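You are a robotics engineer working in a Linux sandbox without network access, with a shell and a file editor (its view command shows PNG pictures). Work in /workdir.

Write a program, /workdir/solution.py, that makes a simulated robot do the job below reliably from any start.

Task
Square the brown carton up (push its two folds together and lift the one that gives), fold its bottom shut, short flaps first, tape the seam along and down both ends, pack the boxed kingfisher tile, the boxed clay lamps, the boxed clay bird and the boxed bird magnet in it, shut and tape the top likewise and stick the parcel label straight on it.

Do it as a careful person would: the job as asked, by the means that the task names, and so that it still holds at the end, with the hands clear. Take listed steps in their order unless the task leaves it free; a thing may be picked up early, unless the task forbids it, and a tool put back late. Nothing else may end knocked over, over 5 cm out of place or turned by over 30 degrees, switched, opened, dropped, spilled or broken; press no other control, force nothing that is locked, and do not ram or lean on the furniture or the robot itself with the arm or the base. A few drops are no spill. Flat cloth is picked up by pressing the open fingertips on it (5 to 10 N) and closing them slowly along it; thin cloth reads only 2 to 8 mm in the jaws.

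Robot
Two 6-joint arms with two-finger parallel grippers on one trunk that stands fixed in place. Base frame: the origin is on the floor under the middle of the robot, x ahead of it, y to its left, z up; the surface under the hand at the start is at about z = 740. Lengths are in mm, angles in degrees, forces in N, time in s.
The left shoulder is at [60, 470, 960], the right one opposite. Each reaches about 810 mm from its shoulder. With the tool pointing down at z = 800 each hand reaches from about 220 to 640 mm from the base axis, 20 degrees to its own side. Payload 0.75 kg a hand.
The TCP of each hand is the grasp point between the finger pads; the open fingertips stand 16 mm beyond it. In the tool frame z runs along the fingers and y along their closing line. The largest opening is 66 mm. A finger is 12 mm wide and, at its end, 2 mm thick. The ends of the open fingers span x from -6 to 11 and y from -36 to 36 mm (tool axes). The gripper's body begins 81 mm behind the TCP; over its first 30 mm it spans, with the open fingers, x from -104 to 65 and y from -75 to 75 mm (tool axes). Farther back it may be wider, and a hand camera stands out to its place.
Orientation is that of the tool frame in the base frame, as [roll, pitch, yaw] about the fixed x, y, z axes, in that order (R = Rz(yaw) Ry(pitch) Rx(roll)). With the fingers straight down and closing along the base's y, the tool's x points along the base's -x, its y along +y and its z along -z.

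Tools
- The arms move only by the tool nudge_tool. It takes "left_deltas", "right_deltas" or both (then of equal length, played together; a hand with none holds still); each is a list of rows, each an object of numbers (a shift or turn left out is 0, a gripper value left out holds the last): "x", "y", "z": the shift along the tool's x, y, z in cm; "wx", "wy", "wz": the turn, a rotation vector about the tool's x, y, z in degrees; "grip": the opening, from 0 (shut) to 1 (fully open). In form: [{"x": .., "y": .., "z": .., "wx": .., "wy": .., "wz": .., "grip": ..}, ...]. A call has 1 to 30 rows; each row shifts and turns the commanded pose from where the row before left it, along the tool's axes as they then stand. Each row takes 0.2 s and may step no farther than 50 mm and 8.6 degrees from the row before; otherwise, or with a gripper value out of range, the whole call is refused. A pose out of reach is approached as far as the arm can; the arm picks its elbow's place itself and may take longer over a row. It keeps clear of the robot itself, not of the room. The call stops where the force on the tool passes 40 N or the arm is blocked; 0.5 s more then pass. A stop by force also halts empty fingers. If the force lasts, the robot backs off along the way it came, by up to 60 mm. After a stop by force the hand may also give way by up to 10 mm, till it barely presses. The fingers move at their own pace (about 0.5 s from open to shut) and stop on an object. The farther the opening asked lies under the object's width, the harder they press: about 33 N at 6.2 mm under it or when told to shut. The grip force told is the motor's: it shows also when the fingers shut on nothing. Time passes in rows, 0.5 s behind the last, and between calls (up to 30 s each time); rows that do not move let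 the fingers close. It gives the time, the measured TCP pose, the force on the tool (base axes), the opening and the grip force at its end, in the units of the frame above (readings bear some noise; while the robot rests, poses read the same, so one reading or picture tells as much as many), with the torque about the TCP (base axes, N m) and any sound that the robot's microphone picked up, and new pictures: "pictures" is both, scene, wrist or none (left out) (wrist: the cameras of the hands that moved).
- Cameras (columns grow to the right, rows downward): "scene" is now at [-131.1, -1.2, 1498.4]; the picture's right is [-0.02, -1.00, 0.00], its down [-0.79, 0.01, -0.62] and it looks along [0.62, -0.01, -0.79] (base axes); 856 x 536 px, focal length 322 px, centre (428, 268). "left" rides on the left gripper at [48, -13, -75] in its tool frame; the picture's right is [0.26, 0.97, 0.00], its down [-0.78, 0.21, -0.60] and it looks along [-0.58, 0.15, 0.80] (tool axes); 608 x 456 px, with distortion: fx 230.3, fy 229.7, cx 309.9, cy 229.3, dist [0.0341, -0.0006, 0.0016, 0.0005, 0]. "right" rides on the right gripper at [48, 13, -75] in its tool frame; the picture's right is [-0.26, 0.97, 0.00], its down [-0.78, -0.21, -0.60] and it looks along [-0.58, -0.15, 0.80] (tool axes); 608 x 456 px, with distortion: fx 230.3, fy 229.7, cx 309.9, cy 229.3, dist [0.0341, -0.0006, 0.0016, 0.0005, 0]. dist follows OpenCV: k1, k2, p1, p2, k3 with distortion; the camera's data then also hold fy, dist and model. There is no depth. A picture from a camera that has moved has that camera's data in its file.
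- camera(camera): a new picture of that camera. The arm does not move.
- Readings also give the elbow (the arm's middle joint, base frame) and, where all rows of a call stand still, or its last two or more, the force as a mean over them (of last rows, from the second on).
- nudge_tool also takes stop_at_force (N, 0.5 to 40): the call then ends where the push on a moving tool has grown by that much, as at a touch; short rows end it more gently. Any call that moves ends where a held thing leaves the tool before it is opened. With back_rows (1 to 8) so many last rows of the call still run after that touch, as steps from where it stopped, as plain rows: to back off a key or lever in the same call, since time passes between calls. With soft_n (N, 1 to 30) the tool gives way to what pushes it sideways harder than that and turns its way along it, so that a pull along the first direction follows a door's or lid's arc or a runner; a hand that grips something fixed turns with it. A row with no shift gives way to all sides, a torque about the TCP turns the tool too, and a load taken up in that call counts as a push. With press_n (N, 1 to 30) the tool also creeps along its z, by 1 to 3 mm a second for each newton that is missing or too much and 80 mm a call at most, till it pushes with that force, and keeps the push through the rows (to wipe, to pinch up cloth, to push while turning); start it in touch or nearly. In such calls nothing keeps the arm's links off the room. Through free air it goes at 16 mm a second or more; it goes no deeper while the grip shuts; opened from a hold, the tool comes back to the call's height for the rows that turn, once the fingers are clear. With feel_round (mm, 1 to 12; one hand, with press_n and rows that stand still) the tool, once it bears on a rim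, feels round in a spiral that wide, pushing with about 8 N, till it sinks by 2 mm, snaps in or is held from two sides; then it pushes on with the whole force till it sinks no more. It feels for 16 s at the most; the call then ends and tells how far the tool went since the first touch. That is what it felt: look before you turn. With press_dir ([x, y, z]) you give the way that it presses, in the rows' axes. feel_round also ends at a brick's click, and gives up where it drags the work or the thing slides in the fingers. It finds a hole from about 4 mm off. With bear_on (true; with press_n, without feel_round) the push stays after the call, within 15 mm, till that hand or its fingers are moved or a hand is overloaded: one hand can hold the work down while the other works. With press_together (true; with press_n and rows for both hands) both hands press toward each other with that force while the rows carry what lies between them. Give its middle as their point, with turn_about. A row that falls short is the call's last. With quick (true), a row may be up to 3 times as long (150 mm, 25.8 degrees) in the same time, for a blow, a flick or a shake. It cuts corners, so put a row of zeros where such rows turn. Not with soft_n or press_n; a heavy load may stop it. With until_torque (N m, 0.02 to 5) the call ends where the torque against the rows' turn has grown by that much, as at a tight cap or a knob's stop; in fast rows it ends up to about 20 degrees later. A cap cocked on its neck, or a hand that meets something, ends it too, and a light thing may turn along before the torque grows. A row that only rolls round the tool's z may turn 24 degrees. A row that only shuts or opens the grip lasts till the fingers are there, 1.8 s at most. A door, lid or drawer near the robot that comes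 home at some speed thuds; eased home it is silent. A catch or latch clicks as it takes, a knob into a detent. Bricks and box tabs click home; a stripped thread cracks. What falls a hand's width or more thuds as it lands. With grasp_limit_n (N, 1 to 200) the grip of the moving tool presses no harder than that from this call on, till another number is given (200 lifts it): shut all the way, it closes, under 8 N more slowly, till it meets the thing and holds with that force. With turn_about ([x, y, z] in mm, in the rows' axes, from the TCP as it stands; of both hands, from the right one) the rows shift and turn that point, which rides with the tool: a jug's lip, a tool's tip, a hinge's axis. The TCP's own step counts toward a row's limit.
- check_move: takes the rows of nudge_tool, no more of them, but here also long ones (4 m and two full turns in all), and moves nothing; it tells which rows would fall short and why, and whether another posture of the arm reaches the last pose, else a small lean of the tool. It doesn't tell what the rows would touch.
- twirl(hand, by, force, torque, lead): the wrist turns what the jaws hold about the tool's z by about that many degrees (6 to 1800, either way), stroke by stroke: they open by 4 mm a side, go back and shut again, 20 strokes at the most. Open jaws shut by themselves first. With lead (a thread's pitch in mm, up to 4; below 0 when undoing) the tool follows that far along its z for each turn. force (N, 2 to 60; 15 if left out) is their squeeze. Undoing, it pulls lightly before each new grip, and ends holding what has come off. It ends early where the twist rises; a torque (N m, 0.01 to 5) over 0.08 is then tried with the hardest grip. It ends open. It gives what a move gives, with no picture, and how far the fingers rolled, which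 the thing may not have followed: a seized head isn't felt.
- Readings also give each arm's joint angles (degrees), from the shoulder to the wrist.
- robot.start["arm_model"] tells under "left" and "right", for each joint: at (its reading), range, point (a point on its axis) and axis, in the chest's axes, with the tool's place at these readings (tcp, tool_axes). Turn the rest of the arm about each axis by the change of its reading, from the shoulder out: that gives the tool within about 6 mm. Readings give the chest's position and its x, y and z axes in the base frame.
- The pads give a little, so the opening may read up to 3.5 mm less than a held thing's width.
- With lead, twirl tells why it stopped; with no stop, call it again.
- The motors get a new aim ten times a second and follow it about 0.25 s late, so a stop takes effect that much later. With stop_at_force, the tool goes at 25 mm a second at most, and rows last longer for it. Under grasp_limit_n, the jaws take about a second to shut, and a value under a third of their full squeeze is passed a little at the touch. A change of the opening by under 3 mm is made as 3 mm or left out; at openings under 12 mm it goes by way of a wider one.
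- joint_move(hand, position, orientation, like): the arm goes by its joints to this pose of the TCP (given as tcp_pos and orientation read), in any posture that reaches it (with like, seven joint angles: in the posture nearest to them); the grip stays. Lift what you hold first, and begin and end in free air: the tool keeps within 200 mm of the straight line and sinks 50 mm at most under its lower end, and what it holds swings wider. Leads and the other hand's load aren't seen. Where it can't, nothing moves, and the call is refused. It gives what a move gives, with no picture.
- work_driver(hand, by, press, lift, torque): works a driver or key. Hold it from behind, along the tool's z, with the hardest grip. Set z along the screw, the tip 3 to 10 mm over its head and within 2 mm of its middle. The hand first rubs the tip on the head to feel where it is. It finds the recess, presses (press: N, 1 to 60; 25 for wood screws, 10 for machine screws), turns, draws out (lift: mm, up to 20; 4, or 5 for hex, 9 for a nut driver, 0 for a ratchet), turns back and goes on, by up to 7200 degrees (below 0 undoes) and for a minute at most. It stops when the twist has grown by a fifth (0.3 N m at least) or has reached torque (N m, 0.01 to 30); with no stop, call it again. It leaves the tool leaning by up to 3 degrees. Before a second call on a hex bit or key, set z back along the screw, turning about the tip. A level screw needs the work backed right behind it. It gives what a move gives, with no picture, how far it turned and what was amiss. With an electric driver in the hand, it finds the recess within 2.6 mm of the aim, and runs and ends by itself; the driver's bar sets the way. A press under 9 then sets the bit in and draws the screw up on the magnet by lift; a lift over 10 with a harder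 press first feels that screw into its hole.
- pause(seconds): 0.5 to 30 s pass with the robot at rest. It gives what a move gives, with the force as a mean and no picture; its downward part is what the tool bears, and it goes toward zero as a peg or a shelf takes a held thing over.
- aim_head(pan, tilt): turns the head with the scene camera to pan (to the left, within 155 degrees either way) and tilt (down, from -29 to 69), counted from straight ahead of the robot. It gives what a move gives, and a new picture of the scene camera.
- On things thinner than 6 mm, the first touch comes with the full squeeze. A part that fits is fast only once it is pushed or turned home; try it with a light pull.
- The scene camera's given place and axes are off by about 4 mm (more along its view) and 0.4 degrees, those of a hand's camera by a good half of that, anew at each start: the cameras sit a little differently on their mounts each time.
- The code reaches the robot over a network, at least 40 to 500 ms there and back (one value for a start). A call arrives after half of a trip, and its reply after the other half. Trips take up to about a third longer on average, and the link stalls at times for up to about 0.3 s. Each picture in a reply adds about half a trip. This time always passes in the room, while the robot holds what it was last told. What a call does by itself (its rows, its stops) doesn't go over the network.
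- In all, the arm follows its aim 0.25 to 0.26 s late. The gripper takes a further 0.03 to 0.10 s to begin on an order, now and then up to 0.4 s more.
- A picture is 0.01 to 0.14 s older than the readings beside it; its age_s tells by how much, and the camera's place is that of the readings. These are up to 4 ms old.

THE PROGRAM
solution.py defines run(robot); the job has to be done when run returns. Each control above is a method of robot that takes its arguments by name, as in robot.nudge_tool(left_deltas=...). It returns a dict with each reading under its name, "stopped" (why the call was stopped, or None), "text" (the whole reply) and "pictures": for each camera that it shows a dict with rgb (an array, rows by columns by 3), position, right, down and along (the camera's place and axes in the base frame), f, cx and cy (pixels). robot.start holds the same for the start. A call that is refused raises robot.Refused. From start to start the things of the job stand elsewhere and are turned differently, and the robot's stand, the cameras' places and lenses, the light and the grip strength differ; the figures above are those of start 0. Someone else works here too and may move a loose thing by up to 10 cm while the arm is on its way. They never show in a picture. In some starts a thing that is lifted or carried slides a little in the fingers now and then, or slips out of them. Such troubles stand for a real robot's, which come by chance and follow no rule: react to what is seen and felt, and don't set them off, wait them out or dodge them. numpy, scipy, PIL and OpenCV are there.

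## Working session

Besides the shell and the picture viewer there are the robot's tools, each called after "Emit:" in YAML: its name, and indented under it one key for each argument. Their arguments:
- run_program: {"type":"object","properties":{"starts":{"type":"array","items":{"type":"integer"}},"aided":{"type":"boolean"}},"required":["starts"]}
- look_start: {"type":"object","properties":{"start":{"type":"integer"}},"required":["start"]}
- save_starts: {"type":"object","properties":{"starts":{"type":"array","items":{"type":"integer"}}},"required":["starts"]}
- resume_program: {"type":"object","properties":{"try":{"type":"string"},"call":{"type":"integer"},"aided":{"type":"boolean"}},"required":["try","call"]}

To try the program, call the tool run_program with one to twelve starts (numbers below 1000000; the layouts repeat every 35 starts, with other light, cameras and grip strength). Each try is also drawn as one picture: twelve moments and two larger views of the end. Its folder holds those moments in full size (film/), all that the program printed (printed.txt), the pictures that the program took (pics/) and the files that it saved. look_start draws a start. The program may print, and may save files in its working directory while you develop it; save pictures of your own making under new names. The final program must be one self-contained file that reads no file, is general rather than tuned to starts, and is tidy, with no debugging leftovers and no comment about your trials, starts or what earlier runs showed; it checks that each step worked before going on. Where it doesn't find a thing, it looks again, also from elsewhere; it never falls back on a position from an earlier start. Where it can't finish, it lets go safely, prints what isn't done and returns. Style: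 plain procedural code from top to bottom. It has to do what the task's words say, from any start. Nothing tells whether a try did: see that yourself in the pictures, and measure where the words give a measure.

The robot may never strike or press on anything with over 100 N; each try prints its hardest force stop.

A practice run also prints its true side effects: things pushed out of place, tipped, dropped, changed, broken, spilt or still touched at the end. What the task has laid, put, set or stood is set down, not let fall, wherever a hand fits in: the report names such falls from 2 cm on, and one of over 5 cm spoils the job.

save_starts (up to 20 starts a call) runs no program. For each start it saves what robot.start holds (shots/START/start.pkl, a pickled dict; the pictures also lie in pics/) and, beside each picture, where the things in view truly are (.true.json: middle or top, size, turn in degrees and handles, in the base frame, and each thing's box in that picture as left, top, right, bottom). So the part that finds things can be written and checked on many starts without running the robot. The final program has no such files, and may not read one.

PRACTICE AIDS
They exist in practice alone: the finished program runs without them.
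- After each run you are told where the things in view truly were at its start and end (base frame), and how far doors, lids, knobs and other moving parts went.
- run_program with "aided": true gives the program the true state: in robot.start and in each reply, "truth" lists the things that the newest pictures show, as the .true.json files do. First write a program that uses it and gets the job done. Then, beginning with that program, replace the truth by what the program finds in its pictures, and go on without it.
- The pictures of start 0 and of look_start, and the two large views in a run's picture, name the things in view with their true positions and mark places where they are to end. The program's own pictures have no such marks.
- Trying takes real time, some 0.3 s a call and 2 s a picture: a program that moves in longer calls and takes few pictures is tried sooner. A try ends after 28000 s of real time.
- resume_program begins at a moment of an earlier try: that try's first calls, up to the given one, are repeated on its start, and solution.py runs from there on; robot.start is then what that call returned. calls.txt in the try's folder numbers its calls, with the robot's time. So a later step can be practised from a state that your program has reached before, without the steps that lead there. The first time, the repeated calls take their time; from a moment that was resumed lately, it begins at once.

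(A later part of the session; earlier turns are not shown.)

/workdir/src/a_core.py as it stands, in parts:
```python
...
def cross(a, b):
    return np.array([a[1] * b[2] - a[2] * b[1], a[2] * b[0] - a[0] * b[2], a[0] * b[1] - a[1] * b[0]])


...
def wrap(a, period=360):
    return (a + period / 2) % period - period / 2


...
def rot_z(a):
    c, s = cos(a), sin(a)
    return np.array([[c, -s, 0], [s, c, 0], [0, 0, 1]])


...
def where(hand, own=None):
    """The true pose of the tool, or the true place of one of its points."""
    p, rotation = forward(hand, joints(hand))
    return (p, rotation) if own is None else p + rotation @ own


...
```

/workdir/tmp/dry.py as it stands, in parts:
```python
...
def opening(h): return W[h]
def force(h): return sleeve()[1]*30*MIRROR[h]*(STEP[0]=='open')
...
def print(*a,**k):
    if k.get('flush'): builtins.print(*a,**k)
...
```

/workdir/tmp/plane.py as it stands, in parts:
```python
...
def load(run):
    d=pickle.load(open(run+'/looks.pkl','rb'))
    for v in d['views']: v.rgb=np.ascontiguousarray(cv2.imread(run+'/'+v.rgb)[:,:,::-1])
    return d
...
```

```bash
cd /workdir && cat tmp/fl.py; python3 tmp/fl.py 073_start61 135 182 | cut -c1-150; python3 tmp/tp.py 073_start47 180 215; python3 tmp/tp.py 073_start45 345 385
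```

```text
import sys,pickle
exec(open('/workdir/dev/h.py').read())
f=open('/workdir/runs/%s/states.pkl'%sys.argv[1],'rb');a,b=int(sys.argv[2]),int(sys.argv[3]);last=None
sh=lambda n:n[13:].replace(' bottom flap','B').replace(' top flap','T').replace('front','f').replace('back','b').replace('left','l').replace('right','r').replace(' wall','W')
try:
  while True:
    n,d,A=pickle.load(f)
    if a<=n<=b:
        T=d['T'];s=' '.join('%s=%.0f'%(sh(k),t['now']) for k,t in sorted(T.items()) if 'now' in t and t['n']==n and abs(t['now'])>1.5 and abs(t['now']-90)>1.5)
        c=T.get('brown carton')
        if c and c['n']==n: s+=' C %s %.0f'%(np.round(c['centre']).astype(int),c['yaw'])
        if s and s!=last: print(n,s);last=s
except EOFError: pass
135 bB=53 fB=52 rB=87 C [345 -21 866] -36
136 bB=53 fB=52 fT=2 rB=87 C [345 -21 866] -36
137 bB=53 fB=52 rB=87 C [345 -21 866] -36
142 bB=61 fB=66 rB=88 C [344 -22 866] -36
143  C [344 -22 866] -36
178 fT=3 C [269  42 866] -31
180 fT=4 C [269  41 867] -31
181 bW=88 fT=4 lW=92 rW=92 C [271  76 876] -20
182 bW=88 fT=4 lW=92 rW=92 C [270  78 880] -19
184 aim [-133  -0 -45] is [-133  -2 -46] F [ 2 -3 -2] g22 C [0 0 0] -1 90 G [-3 -8 5]
185 aim [-133  -0 -45] is [-132  -0 -45] F [ 4 -5 -3] g22 C [0 0 0] -1 90 G [-4 -9 5]
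186 aim [-121  0 -45] is [-118  4 -49] F [-10  5 -6] g22 C [1 0 0] -1 90 G [-4 -9 5]
187 aim [-121  -0 -45] is [-95  8 -47] F [-7 3 -6] g22 C [16 2 0] 2 90 G [-5 -7 4]
188 aim [-121  -0 -24] is [-94  6 -24] F [-3 0 -8] g23 C [16 2 0] 2 90 G [-6 -8 3]
189 aim [-121  -0  -2] is [-94  6 -2] F [-3 -0 -8] g23 C [16 2 0] 2 90 G [-6 -8 4]
190 aim [-122  -0  0] is [-120  0  -0] F [ 0 -0 -7] g22 C [16 2 0] 2 90 G [-3 -8 4]
191 aim [-100  0  24] is [-99  0 20] F [-4 6 -5] g22 C [16 2 0] 2 90 G [-2 -7 3]
192 aim [-100  -0  12] is [-102  -2  -4] F [-3 5 -4] g22 C [16 2 0] 2 90 G [-3 -7 3]
193 aim [-10 -0 12] is [-31 -4 -13] F [-8 6 -6] g26 C [37 2 0] 2 90 G [-13 -4  3]
194 aim [-10 -0 12] is [-14 -5 -11] F [-3 5 -6] g22 C [95 15 1] 9 90 G [-1 -4 -4]
195 aim [-10 -0 12] is [-14 -5 -11] F [-3 5 -6] g22 C [95 15 1] 9 90 G [-1 -3 -4]
196 aim [-10 -0 12] is [-15 -5 -11] F [-2 4 -6] g22 C [95 18 1] 10 90 G [-1 -3 -3]
197 aim [103 -0 12] is [59 0 -7] F [-12  7 -3] g28 C [102 32  4] 20 89 G [-17  1 -3]
198 aim [103  0 18] is [63 -3 -4] F [-12  4 -13] g29 C [103 32  5] 20 89 G [-18  1 -2]
199 aim [128  0  0] is [102  5 19] F [-11 -4  3] g27 C [130 54 32] 34 95 G [-20  3 13]
200 aim [121 -0  0] is [89 4 13] F [-0 6 -3] g26 C [125 56 24] 34 93 G [-21  3 11]
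201 aim [121 -0 -0] is [84 2 6] F [ 1 4 -5] g22 C [118 74  0] 33 90 G [-19 -12 -9]
202 aim [121  0 -22] is [ 83  1 -14] F [-0 -0 3] g22 C [120 76  0] 31 90 G [-18 -15 -6]
203 aim [121 -0 -44] is [ 82  2 -34] F [ 0 -1 3] g22 C [121 77  0] 31 90 G [-12 -23 -6]
204 aim [121 -0 -48] is [107  2 -36] F [-2 2 -2] g22 C [124 81  1] 31 90 G [-14 -24 -5]
205 aim [129 -0 -48] is [132 -0 -52] F [ 2 6 -7] g22 C [121 77  0] 30 90 G [ -6 -25 -10]
206 aim [-0 -0 70] is [ 3 0 69] F [ 1 -6 -5] g22 C [122 79  0] 29 90 G [ -1 -28 -11]
207 aim [-0 -0 70] is [ 2 1 69] F [ 1 -5 -4] g22 C [122 79  0] 29 90 G [ -2 -28 -11]
208 aim [-0 -0 70] is [ 2 1 69] F [ 1 -4 -4] g22 C [122 79  0] 29 90 G [ -2 -28 -11]
209 aim [-171 -136  12] is [-170 -133  8] F [-3 5 -5] g22 C [122 79  0] 29 90 G [ 10 -20 -14]
210 aim [-171 -136  12] is [-171 -133  9] F [-3 5 -5] g22 C [122 79  0] 29 90 G [ -1  0 -23]
211 aim [-171 -133  55] is [-172 -130  52] F [ 0 1 -7] g22 C [122 79  0] 29 90 G [ -1 -3 -23]
354 aim [-133  0 -45] is [-133  -1 -50] F [-0 1 -2] g22 C [0 0 0] -1 90 G [ 3 -1 -1]
355 aim [-133  0 -45] is [-131  -0 -50] F [-1 3 -7] g22 C [0 0 0] -1 90 G [ 3 -0 -2]
356 aim [-133  0 -45] is [-131  1 -42] F [-2 7 -7] g22 C [0 0 0] -1 90 G [ 3 -1 -1]
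357 aim [-133  0 -45] is [-135  -1 -45] F [-1 1 -4] g22 C [0 0 0] -1 90 G [ 3 -1 -1]
358 aim [-120  0 -45] is [-118  -1 -49] F [-7 6 -6] g22 C [0 0 0] -1 90 G [ 2 -1 -2]
359 aim [-120  0 -45] is [-107  -1 -48] F [-10  5 -6] g23 C [0 0 0] -1 90 G [-0 -0 -3]
360 aim [-120  0 -24] is [-105  -0 -24] F [-6 -0 -8] g23 C [0 0 0] -1 90 G [-1 0 -3]
361 aim [-120  0  -2] is [-105  2  -1] F [-6 -1 -8] g23 C [0 0 0] -1 90 G [-1 -1 -4]
362 aim [-123  0  0] is [-123  -1  2] F [ 0 -1 -7] g22 C [0 0 0] -1 90 G [ 2 0 -4]
363 aim [-100  0  24] is [-101  -1  20] F [-2 7 -6] g22 C [0 0 0] -1 90 G [ 2 0 -4]
364 aim [-100  -0  12] is [-116  -5  2] F [-5 5 -3] g22 C [0 0 0] -1 90 G [ 1 1 -5]
365 aim [-10  0 12] is [-54 -4 -19] F [-11  6 -6] g28 C [0 0 0] -1 90 G [-13  1 -3]
366 aim [-10  0 12] is [-11 -5 -12] F [ 0 7 -6] g22 C [107 29  0] 7 90 G [ 5  2 -14]
367 aim [-10  0 12] is [-11 -6 -11] F [-0 5 -6] g22 C [107 29  0] 7 90 G [ 5  2 -15]
369 aim [103  0 12] is [65 1 -9] F [-9 -5 -3] g27 C [111 27  0] 7 90 G [-14  4 -13]
370 aim [103 -0 18] is [69 3 4] F [-9 -1 -8] g28 C [111 28  0] 7 90 G [-15  4 -13]
371 aim [129 -0  0] is [126  2  4] F [-5 -7 -1] g23 C [114 40  0] 12 90 G [-19  6 -3]
372 aim [121  0 -0] is [95 8 5] F [ 5 8 -4] g23 C [114 40  0] 12 90 G [-19  6 -3]
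373 aim [120  0 -0] is [78 10 9] F [ 3 5 -4] g22 C [114 40  0] 12 90 G [-18  4 -4]
374 aim [121 -0 -22] is [75 10 5] F [2 2 5] g22 C [114 40  0] 12 90 G [-19  4 -2]
375 aim [121 -0 -44] is [ 74 11 -11] F [5 7 2] g24 C [114 40  0] 12 90 G [-19  5  2]
376 aim [122 -0 -48] is [106  6 -13] F [3 5 2] g24 C [114 40  0] 12 90 G [-20  7  2]
377 aim [129  0 -48] is [116 11  7] F [ 4 3 12] g26 C [113 40  0] 12 90 G [-18  6 -6]
378 aim [-0 0 70] is [ 1 -1 63] F [ 1 8 -5] g22 C [113 40  0] 12 90 G [ 2  4 -20]
379 aim [-0 0 70] is [ 1 -1 63] F [ 1 6 -5] g22 C [113 40  0] 12 90 G [ 2  4 -20]
380 aim [-0 0 70] is [ 1 -1 64] F [ 1 7 -4] g22 C [113 40  0] 12 90 G [ 2  4 -21]
```

```bash
cd /workdir && python3 - <<'E'
import pickle
exec(open('/workdir/dev/h.py').read())
f=open('/workdir/runs/073_start45/states.pkl','rb');S={}
try:
  while True: n,d,A=pickle.load(f);S[n]=d,A
except EOFError: pass
T=S[362][0]['T'];print(T['blue tape gun']);print(T['brown carton']);print([k for k in T])
E
grep -n "held gun\|find_carton " runs/073_start45/log.txt | tail -8 | cut -c1-160
```

```text
{'name': 'blue tape gun', 'centre': [585.0, -79.0, 997.0], 'size': [307.0, 125.0, 58.0], 'yaw': 139.0, 'tilt': 92, 'foot_top_z': [835.0, 1159.0], 'handles': [[614.0, -106.0, 1084.0]], 'n': 362}
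{'name': 'brown carton', 'centre': [336.0, 14.0, 866.0], 'size': [210.0, 101.0, 4.0], 'yaw': -39.0, 'tilt': 90, 'foot_top_z': [816.0, 917.0], 'n': 362}
['brown carton', 'boxed kingfisher tile', 'brown carton inside', 'boxed clay lamps', 'boxed clay bird', 'boxed bird magnet', 'parcel label', 'brown carton back bottom flap', 'brown carton back wall', 'brown carton front bottom flap', 'brown carton left bottom flap', 'order ware board', 'blue tape gun', 'brown carton left wall', 'brown carton back top flap', 'brown carton front top flap', 'label feeder', 'packing ware board', 'brown carton left top flap', 'brown carton right bottom flap', 'brown carton right wall', 'yellow kingfisher t-shirt', 'brown carton right top flap', 'carton leaflet']
61:305 find_carton bottom up sh87 w 0.62 (0.42) at [414  63] -78 moved [ 0 -2] 2 carton err [0.7 0. ] 0.9 tilt 90
64:310 find_carton bottom up sh87 w 0.60 (0.40) at [415  64] -78 moved [0 4] 0 carton err [1.7 1. ] 0.6 tilt 90
65:319 find_carton bottom up sh87 w 0.62 (0.40) at [385  75] -39 moved [0 4] 0 carton err [0.2 1.2] 0.3 tilt 90
66:324 find_carton bottom up sh87 w 0.61 (0.39) at [384  76] -39 moved [-1  0] -0 carton err [-0.8  1.7] 0.0 tilt 90
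69:350 held gun w 0.67 pitch -2.7 true -2.9 grip [-34.3 -16.8  -1.3] g 21.9
70:353 find_carton bottom up sh87 w 0.58 (0.35) at [389  72] -38 moved [ 4 -4] 1 carton err [ 4.7 -0.8] 1.4 tilt 90
71:392 held gun w 0.67 pitch 46.4 true 47.0 grip [-59.9 -18.8 -13.2] g 21.6
72:399 find_carton bottom up sh87 w 0.53 (0.32) at [300 186] -24 moved [-88 113] 14 carton err [-3.7  2.3] 2.2 tilt 90
```

```bash
cd /workdir && cat > tmp/tp.py <<'E'
# trace of tape passes in the carton's frame: roller aim / believed / TRUE (relative to true carton), true lean, force, carton shift
import sys,pickle
exec(open('/workdir/dev/h.py').read())
f=open('/workdir/runs/%s/states.pkl'%sys.argv[1],'rb');S={}
try:
  while True: n,d,A=pickle.load(f);S[n]=d,A
except EOFError: pass
np.set_printoptions(precision=0);c0=None;a,b=map(int,sys.argv[2:4]);last=None
for n in sorted(S):
    NOW.__dict__.update(S[n][0]);ARM.update(S[n][1])
    if not a<=n<=b or ARM['right'].load<3: continue
    top,e,m=lid();M=np.array([-e,m,Z]);r=M@(where('right',ARM['right'].push_at)-top);A=M@(aim('right')[0]+aim('right')[1]@ARM['right'].push_at-top)
    if np.abs(r).max()>175 or last is not None and np.abs(r-last).max()<.3: continue
    last=r;t=NOW.T['brown carton'];g=NOW.T['blue tape gun'];s=''
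    mm=rot_z(t['yaw']+90)@X;c=min((np.array(t['centre'])+k*mm*WIDE for k in(1,-1)),key=lambda x:np.linalg.norm((x-top)[:2]));c[2]=top[2]
    ee=rot_z(NOW.box.az+wrap(t['yaw']-NOW.box.az,180))@X;N=np.array([-ee,cross(Z,ee),Z])
    if g['n']==n:
        G=N@(np.array(g['centre'])-c);H=N@(np.array(g['handles'][0])-np.array(g['centre']));h=complex(H[0],H[2])/complex(17,90);h/=abs(h);k=h*complex(50.5,-141.5)
        s+=' T %s l%.0f'%(G+[k.real,-H[1]*1.5,k.imag],-np.degrees(np.angle(h)))
    c0=c if c0 is None else c0
    if np.abs(c-c0).max()>2: s+=' C %s %.0f'%((M@(c-c0))[:2],wrap(t['yaw']-NOW.box.az,90))
    print((str(n)+' aim %s is %s F %s g%.0f'%(A[[0,2]],r,M@force('right'),opening('right'))+s).replace('.','').replace('  ',' '))
E
python3 tmp/tp.py 073_start45 357 365; echo; python3 tmp/tp.py 073_start61 169 177; echo; python3 tmp/tp.py 073_start47 185 193; echo;  python3 tmp/tp.py 073_start48 176 196; echo; python3 tmp/tp.py 073_start65 160 183
```

```text
357 aim [-133 -45] is [-135  -1 -45] F [-1 1 -4] g22 T [-136  5 -44] l-38
358 aim [-120 -45] is [-118  -1 -49] F [-7 6 -6] g22 T [-120  5 -52] l-36
359 aim [-120 -45] is [-107  -1 -48] F [-10  5 -6] g23 T [-119  11 -62] l-32
360 aim [-120 -24] is [-105  -0 -24] F [-6 -0 -8] g23 T [-120  14 -41] l-30
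361 aim [-120  -2] is [-105  2  -1] F [-6 -1 -8] g23 T [-120  12 -18] l-31
362 aim [-123  0] is [-123  -1  2] F [ 0 -1 -7] g22 T [-129  12  -8] l-35
363 aim [-100  24] is [-101  -1  20] F [-2 7 -6] g22 T [-104  10  15] l-20
364 aim [-100  12] is [-116  -5  2] F [-5 5 -3] g22 T [-120  8  -3] l-12
365 aim [-10 12] is [-54 -4 -19] F [-11  6 -6] g28 T [-121  10 -38] l12

169 aim [-132 -45] is [-133  -1 -45] F [-4 6 -5] g22 T [-137  1 -45] l-40
170 aim [-120 -45] is [-115  1 -50] F [-8 6 -7] g22 T [-121  4 -53] l-38
171 aim [-120 -45] is [-105  2 -50] F [-10  5 -7] g23 T [-119  10 -65] l-33
172 aim [-120 -24] is [-102  2 -26] F [-5 -0 -8] g23 T [-120  14 -45] l-32
173 aim [-121  -2] is [-102  3  -4] F [-5 -0 -8] g23 T [-120  16 -22] l-32
174 aim [-123  0] is [-123  -0  -2] F [-0 -0 -8] g22 T [-127  15  -7] l-39
175 aim [-100  24] is [-100  0  19] F [-3 7 -6] g22 T [-105  14  11] l-21
176 aim [-100  12] is [-110  -0  12] F [-5 5 2] g22 T [-113  14  7] l-16
177 aim [-10 12] is [-62  2 23] F [-14  2  9] g26 T [-113  18  7] l7

185 aim [-133 -45] is [-132  -0 -45] F [ 4 -5 -3] g22 T [-131  1 -39] l-38
186 aim [-121 -45] is [-118  4 -49] F [-10  5 -6] g22 T [-121  6 -46] l-36
187 aim [-121 -45] is [-95  8 -47] F [-7 3 -6] g22 T [-121  5 -49] l-35 C [20 2] 2
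188 aim [-121 -24] is [-94  6 -24] F [-3 0 -8] g23 T [-122  4 -29] l-35 C [20 2] 2
189 aim [-121  -2] is [-94  6 -2] F [-3 -0 -8] g23 T [-122  4  -6] l-35 C [20 2] 2
190 aim [-122  0] is [-120  0  -0] F [ 0 -0 -7] g22 T [-139  -5  2] l-38 C [20 2] 2
191 aim [-100  24] is [-99  0 20] F [-4 6 -5] g22 T [-118  -4  22] l-20 C [20 2] 2
192 aim [-100  12] is [-102  -2  -4] F [-3 5 -4] g22 T [-122  -7  -1] l-14 C [20 2] 2
193 aim [-10 12] is [-31 -4 -13] F [-8 6 -6] g26 T [-123  -1 -27] l6 C [41 2] 2

176 aim [-132 -45] is [-132  -1 -47] F [-3 5 -6] g22 T [-125  -3 -40] l-40
177 aim [-120 -45] is [-122  2 -49] F [-10  5 -6] g22 T [-122  0 -51] l-36
178 aim [-120 -45] is [-105  5 -48] F [-10  5 -6] g24 T [-121  7 -67] l-29
179 aim [-120 -24] is [-104  4 -27] F [-5 -0 -8] g24 T [-121  9 -48] l-28
180 aim [-120  -2] is [-103  5  -3] F [-5 0 -8] g24 T [-121  10 -23] l-28
181 aim [-123  0] is [-124  1  1] F [ 1 -0 -7] g23 T [-126  3  -7] l-35
182 aim [-100  24] is [-102  0  21] F [-3 6 -6] g22 T [-99  2 18] l-20
183 aim [-100  12] is [-99 -0 13] F [-4 5 2] g22 T [-92 -0 12] l-17
184 aim [-10 12] is [-10  0 11] F [-3 5 1] g22 T [-1 -2 11] l-18
185 aim [-10 12] is [-8 -0 12] F [-1 5 1] g22 T [ 2 -1 13] l-19
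186 aim [-10 12] is [-8 -1 11] F [-1 4 1] g22 T [ 1 0 12] l-18
187 aim [-10 12] is [-7 -2 11] F [-1 3 1] g22 T [ 4 2 13] l-19 C [ 1 -4] -1
188 aim [103 12] is [101 -2  8] F [ 0 -1 -3] g22 T [111  2  9] l-17 C [ 1 -4] -1
189 aim [103 18] is [102  1 13] F [ 0 0 -7] g22 T [111  4 13] l-17 C [ 1 -4] -1
190 aim [129 -0] is [128 -1 -3] F [-3 -4 -3] g22 T [132  5 -12] l60 C [ 1 -4] -1
191 aim [121 -0] is [115 -0 -5] F [ 9 6 -6] g22 T [120  1 -16] l59 C [ 1 -4] -1
192 aim [121 -0] is [104  3 -6] F [ 9 5 -6] g24 T [122  5 -30] l53 C [ 1 -4] -1
193 aim [120 -22] is [102  0 -30] F [ 6 1 -2] g24 T [122  4 -54] l51 C [ 0 -5] -1
194 aim [120 -44] is [100  1 -51] F [ 5 1 -2] g24 T [122  5 -73] l47 C [ 0 -5] -1
195 aim [122 -48] is [120 -0 -56] F [ 3 4 -7] g24 T [142  6 -77] l45 C [ 0 -5] -1
196 aim [129 -48] is [131 -2 -54] F [ 3 6 -6] g24 T [160  4 -60] l11 C [ 0 -5] -1

160 aim [-133 -45] is [-133  -0 -49] F [-3 6 -8] g22 T [-134  2 -49] l-39
161 aim [-133 -45] is [-132  -0 -46] F [-0 1 -7] g22 T [-134  -0 -45] l-39
162 aim [-120 -45] is [-117  2 -46] F [-7 6 -6] g22 T [-120  4 -48] l-37
163 aim [-120 -45] is [-104  1 -46] F [-9 6 -6] g23 T [-121  6 -62] l-30
164 aim [-121 -24] is [-102  1 -23] F [-5 -0 -9] g23 T [-120  6 -40] l-30
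165 aim [-120  -2] is [-102  1  -1] F [-5 1 -9] g23 T [-121  7 -19] l-30
166 aim [-122  0] is [-121  1  3] F [ 0 -1 -8] g22 T [-129  3  -6] l-35
167 aim [-100  24] is [-100  -1  20] F [-2 7 -5] g22 T [-107  2  14] l-19
168 aim [-100  12] is [-113  -3  4] F [-4 5 -2] g22 T [-120  -2  -1] l-12
169 aim [-10 12] is [-51 -4 -17] F [-10  6 -5] g28 T [-118  -0 -34] l11
170 aim [-10 12] is [-11 -6 -11] F [-0 6 -5] g22 T [-120 -30 -22] l-15 C [113 20] 4
171 aim [-10 12] is [-11 -6 -10] F [-0 5 -6] g22 T [-120 -30 -22] l-15 C [113 20] 4
172 aim [-10 12] is [-12 -7 -10] F [-0 5 -5] g22 T [-121 -29 -22] l-15 C [113 20] 4
173 aim [103 12] is [75 -2 -9] F [-7 -6 -3] g24 T [-118 -46 -34] l-1 C [157 61] -2
174 aim [103 18] is [79 4 9] F [-6 0 -7] g24 T [-119 -41 -16] l-1 C [159 61] -2
175 aim [129 -0] is [128  0  3] F [-5 -6 -1] g23 T [-67 -55 13] l70 C [160 71] -2
176 aim [120  0] is [98 5 5] F [ 6 7 -4] g23 T [-94 -51 12] l70 C [160 71] -2
177 aim [120  0] is [77 9 6] F [ 5 7 -5] g22 T [-114 -49  4] l68 C [163 72] -2
178 aim [120 -22] is [70 11 -3] F [0 1 3] g22 T [-120 -51  -4] l68 C [163 73] -2
179 aim [121 -44] is [ 66 11 -15] F [3 6 2] g22 T [-129 -51 -11] l66 C [164 74] -2
180 aim [121 -48] is [ 90  7 -25] F [-2 7 -1] g24 T [-121 -54  -4] l70 C [165 74] -2
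181 aim [129 -48] is [100  9 -24] F [-2 5 2] g25 T [-124 -51 -24] l38 C [165 76] -2
182 aim [119 -16] is [119  9 -16] F [-3 0 -1] g26 T [-120 -57 -14] l39 C [170 82] -3
183 aim [119 -16] is [119  9 -16] F [-3 0 -1] g26 T [-120 -57 -14] l39 C [170 82] -3
```

```bash
cd /workdir && cat tmp/tape1.py; grep -n "def is_taped" -B32 -A28 src/d2_find.py; diff <(sed -n '/^def lay_tape/,/^def tape_seam/p' tmp/src_072/e_steps.py) <(sed -n '/^def lay_tape/,/^def tape_seam/p' src/e_steps.py)
```

```text
exec(open('/workdir/dev/vis.py').read())
ims=[]
for run in sys.argv[1:]:
  for d in looks(run):
    if d['kind'] not in('tape','end'): continue
    V=[digest(v) for v in pics(d)];NOW.box=d['prior']['box'];top,e,m=lid()
    note(NOW.box,fit(V,carton_shape(NOW.box),pose_of(NOW.box),8,5)[0]);top,e,m=lid()
    s=np.arange(-190,191,1.);a=np.arange(-75,76,1.);E=LONG+1.75
    P=top+np.clip(s,-E,E)[None,:,None]*e-np.maximum(abs(s)-E,0)[None,:,None]*Z+a[:,None,None]*m
    row=[]
    for v in V:
        im=cv2.remap(v.rgb,project(v,P).astype(np.float32),None,cv2.INTER_LINEAR)
        nrm=np.where((abs(s)>E)[:,None],np.sign(s)[:,None]*e,Z);c=((v.eye-P[75])*nrm).sum(1)/np.linalg.norm(v.eye-P[75],axis=1)
        im[:,c<.15]=0;row.append(im)
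        L=np.log(im.astype(float)+10);o=L[...,0]-L[...,2];df=o[63:88].mean(0)-np.minimum(o[20:38].mean(0),o[113:131].mean(0))
        print(run,d['n'],v.name[0],np.round(df[10::20]*10).astype(int))
    ims.append(np.hstack(row))
cv2.imwrite('tmp/a.png',np.vstack(ims)[:,:,::-1])
277-    good.grip = seen if found > 0.35 else before
278-    return np.linalg.norm(good.grip[0] - before[0])
279-
280-
281-def find_packed(name):
282-    """See that a good lies where it was set down, else find where it has got to."""
283-    good, NOW.views = NOW.goods[name], look("scene", "left")
284-    match = fit(NOW.views[1:], good_shape(good), pose_of(good), 25, 25)
285-    report(good, match)  # DEV
286-    if worth(match) > 0.42:
287-        note(good, match[0])
288-    else:
289-        find_fallen(name, lid()[0])
290-
291-
292-def taped_share():
293-    """The shares of the left end, the seam and the right end that show tape: it is more orange than the card beside it."""
294-    (top, e, m), edge, faces = lid(), LONG + 1.75, carton_faces(NOW.box)
295-    along = np.r_[np.linspace(-34, -10, 5) - edge, np.linspace(-96, 96, 17), np.linspace(10, 34, 5) + edge]
296-    middles = top + np.outer(np.clip(along, -edge, edge), e) - np.outer(np.maximum(np.abs(along) - edge, 0), Z)
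297-    normals = np.where(np.abs(along)[:, None] > edge, np.outer(np.sign(along), e), Z)
298-    points, taped = middles[:, None] + np.outer([-55, -45, -12, -6, 6, 12, 45, 55], m), np.zeros(len(along), bool)
299-    for view in NOW.views:
300-        pixels, sight = project(view, points), view.eye - middles
301-        light = np.log(cv2.GaussianBlur(view.rgb, (0, 0), 0.8).astype(np.float32) + 10)
302-        view.layers["tint", 0] = light[..., 0] - light[..., 2]
303-        tint = sample(view, "tint", pixels)
304-        shown = (sample(view, "free", pixels).min(1) > 0.9) & ((sight * normals).sum(1) > 0.15 * np.linalg.norm(sight, axis=1))
305-        taped |= shown & in_sight(view.eye, middles, faces) & (tint[:, 2:6].min(1) - np.median(tint[:, [0, 1, 6, 7]], axis=1) > 0.3)
306-    return np.array([taped[:5].mean(), taped[5:-5].mean(), taped[-5:].mean()])
307-
308-
309:def is_taped():
310-    """Look, from elsewhere too, for tape along the whole seam and down both ends."""
311-    shares = np.zeros(3)
312-    for number in range(2):
313-        NOW.views = look_from_aside(HANDS, lid()[0] - Z * 20, number)
314-        note(NOW.box, fit(NOW.views, carton_shape(NOW.box), pose_of(NOW.box), 8, 5)[0])
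315-        shares = np.maximum(shares, taped_share())
316-        log("tape", shares * 100);dump("tape", NOW.views)  # DEV
317-        if shares.min() > 0.79 and shares[1] > 0.9:
318-            return True
319-    return False
320-
321-
322-def find_held_label():
323-    """How far the label in the right hand is turned to the side and set off to the side, seen from above."""
324-    NOW.views, (p, rotation), matches = look("scene", "left"), where("right"), []
325-    across = unit(cross(rotation[:, 2], Z))
326-    for droop in (4, 13, 22, 31):
327-        along = turn(across * -droop) @ rotation[:, 2]
328-        axes = np.column_stack([along, -across, cross(along, -across)])
329-        matches.append(fit(NOW.views, label_shape(), (p + rotation @ TIP + along * 38, axes), 16, 14, axes))
330-    (middle, axes), _ = match = max(matches, key=worth)
331-    report_label(match, across, middle - p)  # DEV
332-    if worth(match) < 0.3:
333-        ARM["right"].holds = None
334-        raise Failed("the label is not in the hand")
335-    return np.degrees(np.arcsin(axes[:, 0] @ across)), (middle - p) @ across
336-
337-
13c13
<     roll((-wall - 50, 60, -15), (-wall - 50, 20, -15), (-wall - 12, -45, -30), speed=100)
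---
>     roll((-wall - 50, 60, -15), (-wall - 50, 20, -15), (-wall - 12, -45, -38), speed=100)
16c16
<         roll((-wall, -45, -30), push=(push, 0), speed=30, rest=3)
---
>         roll((-wall, -45, -38), push=(push, 0), speed=30, rest=3)
18,20c18,20
<         roll((-wall, up, -30), push=(10, 2), speed=25)
<     roll((-wall - 2, 0, -30), speed=25)
<     roll((-wall, 16, -30), (-100, 20, -20), speed=40)
---
>         roll((-wall, up, -38), push=(11, 2), speed=25)
>     roll((-wall - 2, 0, -38), speed=25)
>     roll((-wall, 22, -30), (-100, 24, -20), speed=40)
32,35c32,36
<     roll((wall, 16, 20), (wall + 8, -3, 55), speed=60)
<     roll((wall, -3, 55), push=(-9, 0), speed=30, rest=3)
<     for up in (-25, -48):
<         roll((wall, up, 55), push=(-9, -2), speed=25)
---
>     roll((wall, 16, 20), (wall + 8, 0, 64), speed=60)
>     for push in (7, 12):
>         roll((wall, 0, 64), push=(-push, 0), speed=30, rest=3)
>     for up, lean in ((-22, 62), (-44, 57)):
>         roll((wall, up, lean), push=(-12, -2), speed=25)
43c44
< def tape_seam():
---
> def tape_seam(place):
```

```bash
cd /workdir && python3 tmp/tp.py 073_start39 168 200; echo; python3 tmp/tp.py 073_start39 600 640; echo; python3 tmp/tp.py 073_start48 490 535
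```

```text
187 aim [-133 -45] is [-131  -0 -47] F [ 2 -2 -3] g22 T [-133  -2 -43] l-40
188 aim [-133 -45] is [-132  -0 -47] F [ 1 1 -8] g22 T [-132  -3 -42] l-40
189 aim [-133 -45] is [-134  0 -46] F [-2 2 -8] g22 T [-135  -4 -41] l-39
190 aim [-133 -45] is [-133  -1 -46] F [-3 5 -8] g22 T [-134  -3 -41] l-40
191 aim [-120 -45] is [-117  -0 -47] F [-8 5 -6] g22 T [-119  -2 -44] l-39
192 aim [-120 -45] is [-107  1 -48] F [-11  4 -6] g23 T [-120  8 -59] l-33
193 aim [-120 -24] is [-105  2 -26] F [-5 -0 -8] g23 T [-121  12 -40] l-32
194 aim [-120  -2] is [-105  3  -3] F [-5 -0 -8] g23 T [-121  12 -16] l-32
195 aim [-123  0] is [-123  -1  1] F [ 0 -1 -7] g22 T [-126  6  -1] l-38
196 aim [-100  24] is [-100  -2  20] F [-3 6 -6] g22 T [-103  5  19] l-21
197 aim [-100  12] is [-111  -3  7] F [-6 6 -0] g22 T [-113  1  6] l-15
198 aim [-10 12] is [-60 -2 18] F [-14  2  8] g26 T [-113  11  7] l9
199 aim [-10 12] is [-15 -4 13] F [-1 0 -2] g22 T [-114  2  7] l-15 C [100 -2] 4
200 aim [-10 12] is [-15 -5 11] F [-1 -0 -2] g22 T [-112  -1  6] l-15 C [100 -2] 4

608 aim [-132 -45] is [-133  -2 -47] F [ 3 -4 -1] g22 T [-130  -3 -47] l-39
609 aim [-132 -45] is [-134  0 -45] F [-1 0 -7] g22 T [-131  -2 -44] l-40
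610 aim [-132 -45] is [-132  1 -44] F [-1 2 -8] g22 T [-128  -0 -42] l-40
611 aim [-132 -45] is [-132  0 -46] F [ 3 -4 -2] g22 T [-128  -0 -45] l-39
612 aim [-121 -45] is [-118  1 -47] F [-9 5 -7] g22 T [-119  1 -51] l-37
613 aim [-121 -45] is [-103  3 -47] F [-9 4 -7] g24 T [-118  7 -66] l-30
614 aim [-121 -24] is [-101  2 -26] F [-8 5 -8] g24 T [-119  7 -48] l-29
615 aim [-121  -2] is [-101  3  -4] F [-8 5 -8] g24 T [-119  8 -26] l-29
616 aim [-122  -0] is [-121  -1  -1] F [ 0 -1 -7] g22 T [-118  4  -5] l-38
617 aim [-100  24] is [-99 -1 21] F [-3 5 -7] g22 T [-99  4 15] l-20
618 aim [-100  12] is [-98  1 15] F [-3 4 1] g22 T [-93 -0 12] l-18
619 aim [-10 12] is [-9 1 13] F [-2 4 -1] g22 T [ 1 -1 13] l-19
620 aim [-10 12] is [-8 1 13] F [-1 4 -1] g22 T [-2 -0 11] l-19
621 aim [-10 12] is [-8 0 13] F [-1 3 -1] g22 T [-0 -2 12] l-19
622 aim [-10 12] is [-8 -0 13] F [-1 4 -1] g22 T [-1 -1 11] l-19
623 aim [103 12] is [106 -4  6] F [ 1 -3 -1] g22 T [114 -4  7] l-18
624 aim [103 18] is [105 -0 15] F [ 0 -1 -7] g22 T [112 -1 15] l-18
625 aim [128 -0] is [130 -1 -5] F [-3 -5 -3] g22 T [128  0 -9] l61
626 aim [121  0] is [115  1 -5] F [ 8 5 -7] g23 T [123 -2 -21] l56
627 aim [121  0] is [101  2 -5] F [ 8 5 -7] g24 T [121  4 -33] l51
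628 aim [120 -22] is [100 -0 -30] F [ 5 1 -2] g24 T [123  1 -58] l48
629 aim [121 -44] is [ 98  0 -50] F [ 4 1 -2] g24 T [123  0 -77] l44
630 aim [122 -48] is [119 -2 -53] F [ 3 5 -7] g24 T [144 -0 -79] l43
631 aim [129 -48] is [135  0 -46] F [ 4 5 -5] g23 T [153  1 -54] l13
632 aim [-0 70] is [ 0 -0 66] F [ 0 -0 -8] g22 T [ 7 4 61] l-3
633 aim [-0 70] is [ 0 0 68] F [ 1 0 -7] g22 T [ 4 5 62] l-2
634 aim [-0 70] is [-0 1 69] F [ 0 0 -7] g22 T [ 6 5 63] l-3
635 aim [-174  86] is [-173 -133  82] F [-2 5 -5] g22 T [-165 -161  77] l-4
636 aim [-174  86] is [-175 -134  82] F [-2 5 -6] g22 T [-187 -122  67] l2

500 aim [-174  81] is [-174 -129  77] F [ 1 0 -3] g22 T [-163 -162  81] l-4
503 aim [-132 -45] is [-132  2 -46] F [ 3 -4 -1] g22 T [-128  2 -40] l-40
504 aim [-132 -45] is [-131  -0 -48] F [-3 6 -8] g22 T [-128  -1 -43] l-39
505 aim [-132 -45] is [-132  -1 -46] F [ 0 0 -8] g22 T [-130  1 -42] l-39
506 aim [-132 -45] is [-134  1 -44] F [-0 2 -7] g22 T [-131  1 -39] l-39
507 aim [-120 -45] is [-121  0 -46] F [-8 5 -8] g22 T [-120  0 -44] l-37
508 aim [-120 -45] is [-109  2 -46] F [-10  3 -8] g23 T [-120  9 -58] l-31
509 aim [-121 -24] is [-106  1 -26] F [-8 5 -9] g23 T [-120  9 -40] l-30
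510 aim [-120  -2] is [-106  1  -3] F [-8 5 -9] g23 T [-121  12 -18] l-30
511 aim [-123  0] is [-122  -2  -1] F [-1 1 -8] g22 T [-127  4  -8] l-35
512 aim [-100  24] is [-102  -1  21] F [-3 5 -7] g22 T [-102  7  20] l-19
513 aim [-100  12] is [-105  -1  13] F [-2 1 4] g22 T [-104  6  12] l-15
514 aim [-10 12] is [-10 -1 11] F [-2 5 0] g22 T [-5 3 12] l-17
515 aim [-10 12] is [-9 -2 11] F [-2 5 -1] g22 T [-3 3 13] l-17
516 aim [-10 12] is [-9 -2 11] F [-1 4 -1] g22 T [-3 3 13] l-17
518 aim [103 12] is [103 -3  8] F [ 0 -3 -2] g22 T [112  2 10] l-17
519 aim [103 18] is [103 -1 15] F [ 0 -1 -8] g22 T [110  5 16] l-17
520 aim [128  0] is [128 -1 -3] F [-3 -5 -2] g22 T [130  5 -7] l62
521 aim [120 -0] is [117 -1 -5] F [ 8 5 -7] g22 T [121  2 -13] l60
522 aim [120 -0] is [105  1 -5] F [ 8 4 -7] g23 T [121  7 -25] l54
523 aim [121 -22] is [103  0 -28] F [ 6 -1 -2] g23 T [121  7 -51] l52
524 aim [120 -44] is [100  1 -51] F [ 6 1 -2] g23 T [121 10 -71] l47
525 aim [122 -48] is [120 -1 -53] F [ 0 1 -3] g24 T [143  8 -74] l45
526 aim [129 -48] is [130 -1 -52] F [ 2 5 -8] g23 T [156  8 -56] l12
527 aim [ 0 70] is [ 1 -0 67] F [ 0 -1 -6] g22 T [11 9 66] l-3
528 aim [ 0 70] is [ 2 0 68] F [ 1 -1 -6] g22 T [ 8 10 66] l-2
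529 aim [ 0 70] is [ 1 1 69] F [ 1 -0 -6] g22 T [ 8 10 67] l-2
530 aim [-158  88] is [-157 -163  84] F [-2 5 -6] g22 T [-147 -188  83] l-9
531 aim [-158  88] is [-156 -164  83] F [-2 5 -5] g22 T [-177 -132  66] l0
532 aim [-159 135] is [-158 -159 130] F [-1 1 -7] g22 T [-180 -131 108] l-2
```

```bash
cd /workdir && python3 tmp/tape1.py 073_start48 073_start39 | cut -c1-150; python3 -c "
import cv2;a=cv2.imread('tmp/a.png');print(a.shape)"; grep -n " tape \[" runs/073_start*/log.txt
```

```text
073_start48 236 s [0 0 0 0 9 8 8 8 8 8 8 8 8 8 8 0 0 0 0]
073_start48 236 l [ 0  5  6  7  8  8  8  8  8  8  9  9  9  8 10  0  0  0  0]
073_start48 236 r [ 0  0  0  0 10 11 11 11 11 11 11 11 11 11 11 10  9  9  0]
073_start48 569 s [0 0 0 0 8 8 8 8 8 8 8 8 8 8 8 0 0 0 0]
073_start48 569 l [6 6 6 6 2 2 3 4 4 5 6 7 7 7 7 0 0 0 0]
073_start48 569 r [ 0  0  0  0 10 12 12 12 12 11 11 11 11 10 10  8  8  8  8]
073_start48 615 s [0 0 0 0 8 8 8 1 5 5 4 4 5 8 7 0 0 0 0]
073_start48 615 l [6 6 7 7 5 5 5 1 5 5 4 4 5 8 6 0 0 0 0]
073_start48 615 r [ 0  0  0  0  9 11 10  2  6  6  6  5  6 10 10  9  9  8  8]
073_start39 250 s [0 0 0 0 0 0 0 8 8 8 8 8 8 0 9 0 0 0 0]
073_start39 250 l [1 1 1 0 0 0 0 7 7 8 8 9 8 1 9 0 0 0 0]
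073_start39 250 r [ 0  0  0  0  1  0  1 11 11 11 11 11 11  0 11 10 10 10  1]
073_start39 254 s [0 0 0 0 0 0 1 8 8 8 8 8 8 0 9 0 0 0 0]
073_start39 254 l [0 1 1 0 0 0 2 9 9 9 9 8 7 2 4 0 0 0 0]
073_start39 254 r [0 0 0 0 0 0 5 9 9 9 9 9 7 1 4 9 9 9 0]
073_start39 372 s [0 0 0 0 8 8 8 8 8 8 8 8 8 8 8 0 0 0 0]
073_start39 372 l [ 1  7  7  8  2  3  4  6  7  7  8  8  8  8 11  0  0  0  0]
073_start39 372 r [ 0  0  0  0 13 12 12 12 11 11 11 11 11 11 11 10 10 10  0]
(906, 1143, 3)
runs/073_start39/log.txt:40:250 tape [  0.   64.7 100. ]
runs/073_start39/log.txt:41:254 tape [  0.   70.6 100. ]
runs/073_start39/log.txt:55:372 tape [100. 100. 100.]
runs/073_start48/log.txt:37:236 tape [100. 100. 100.]
runs/073_start48/log.txt:100:569 tape [100. 100. 100.]
runs/073_start65/log.txt:57:389 tape [  0.   64.7 100. ]
runs/073_start65/log.txt:58:393 tape [  0.   64.7 100. ]
```

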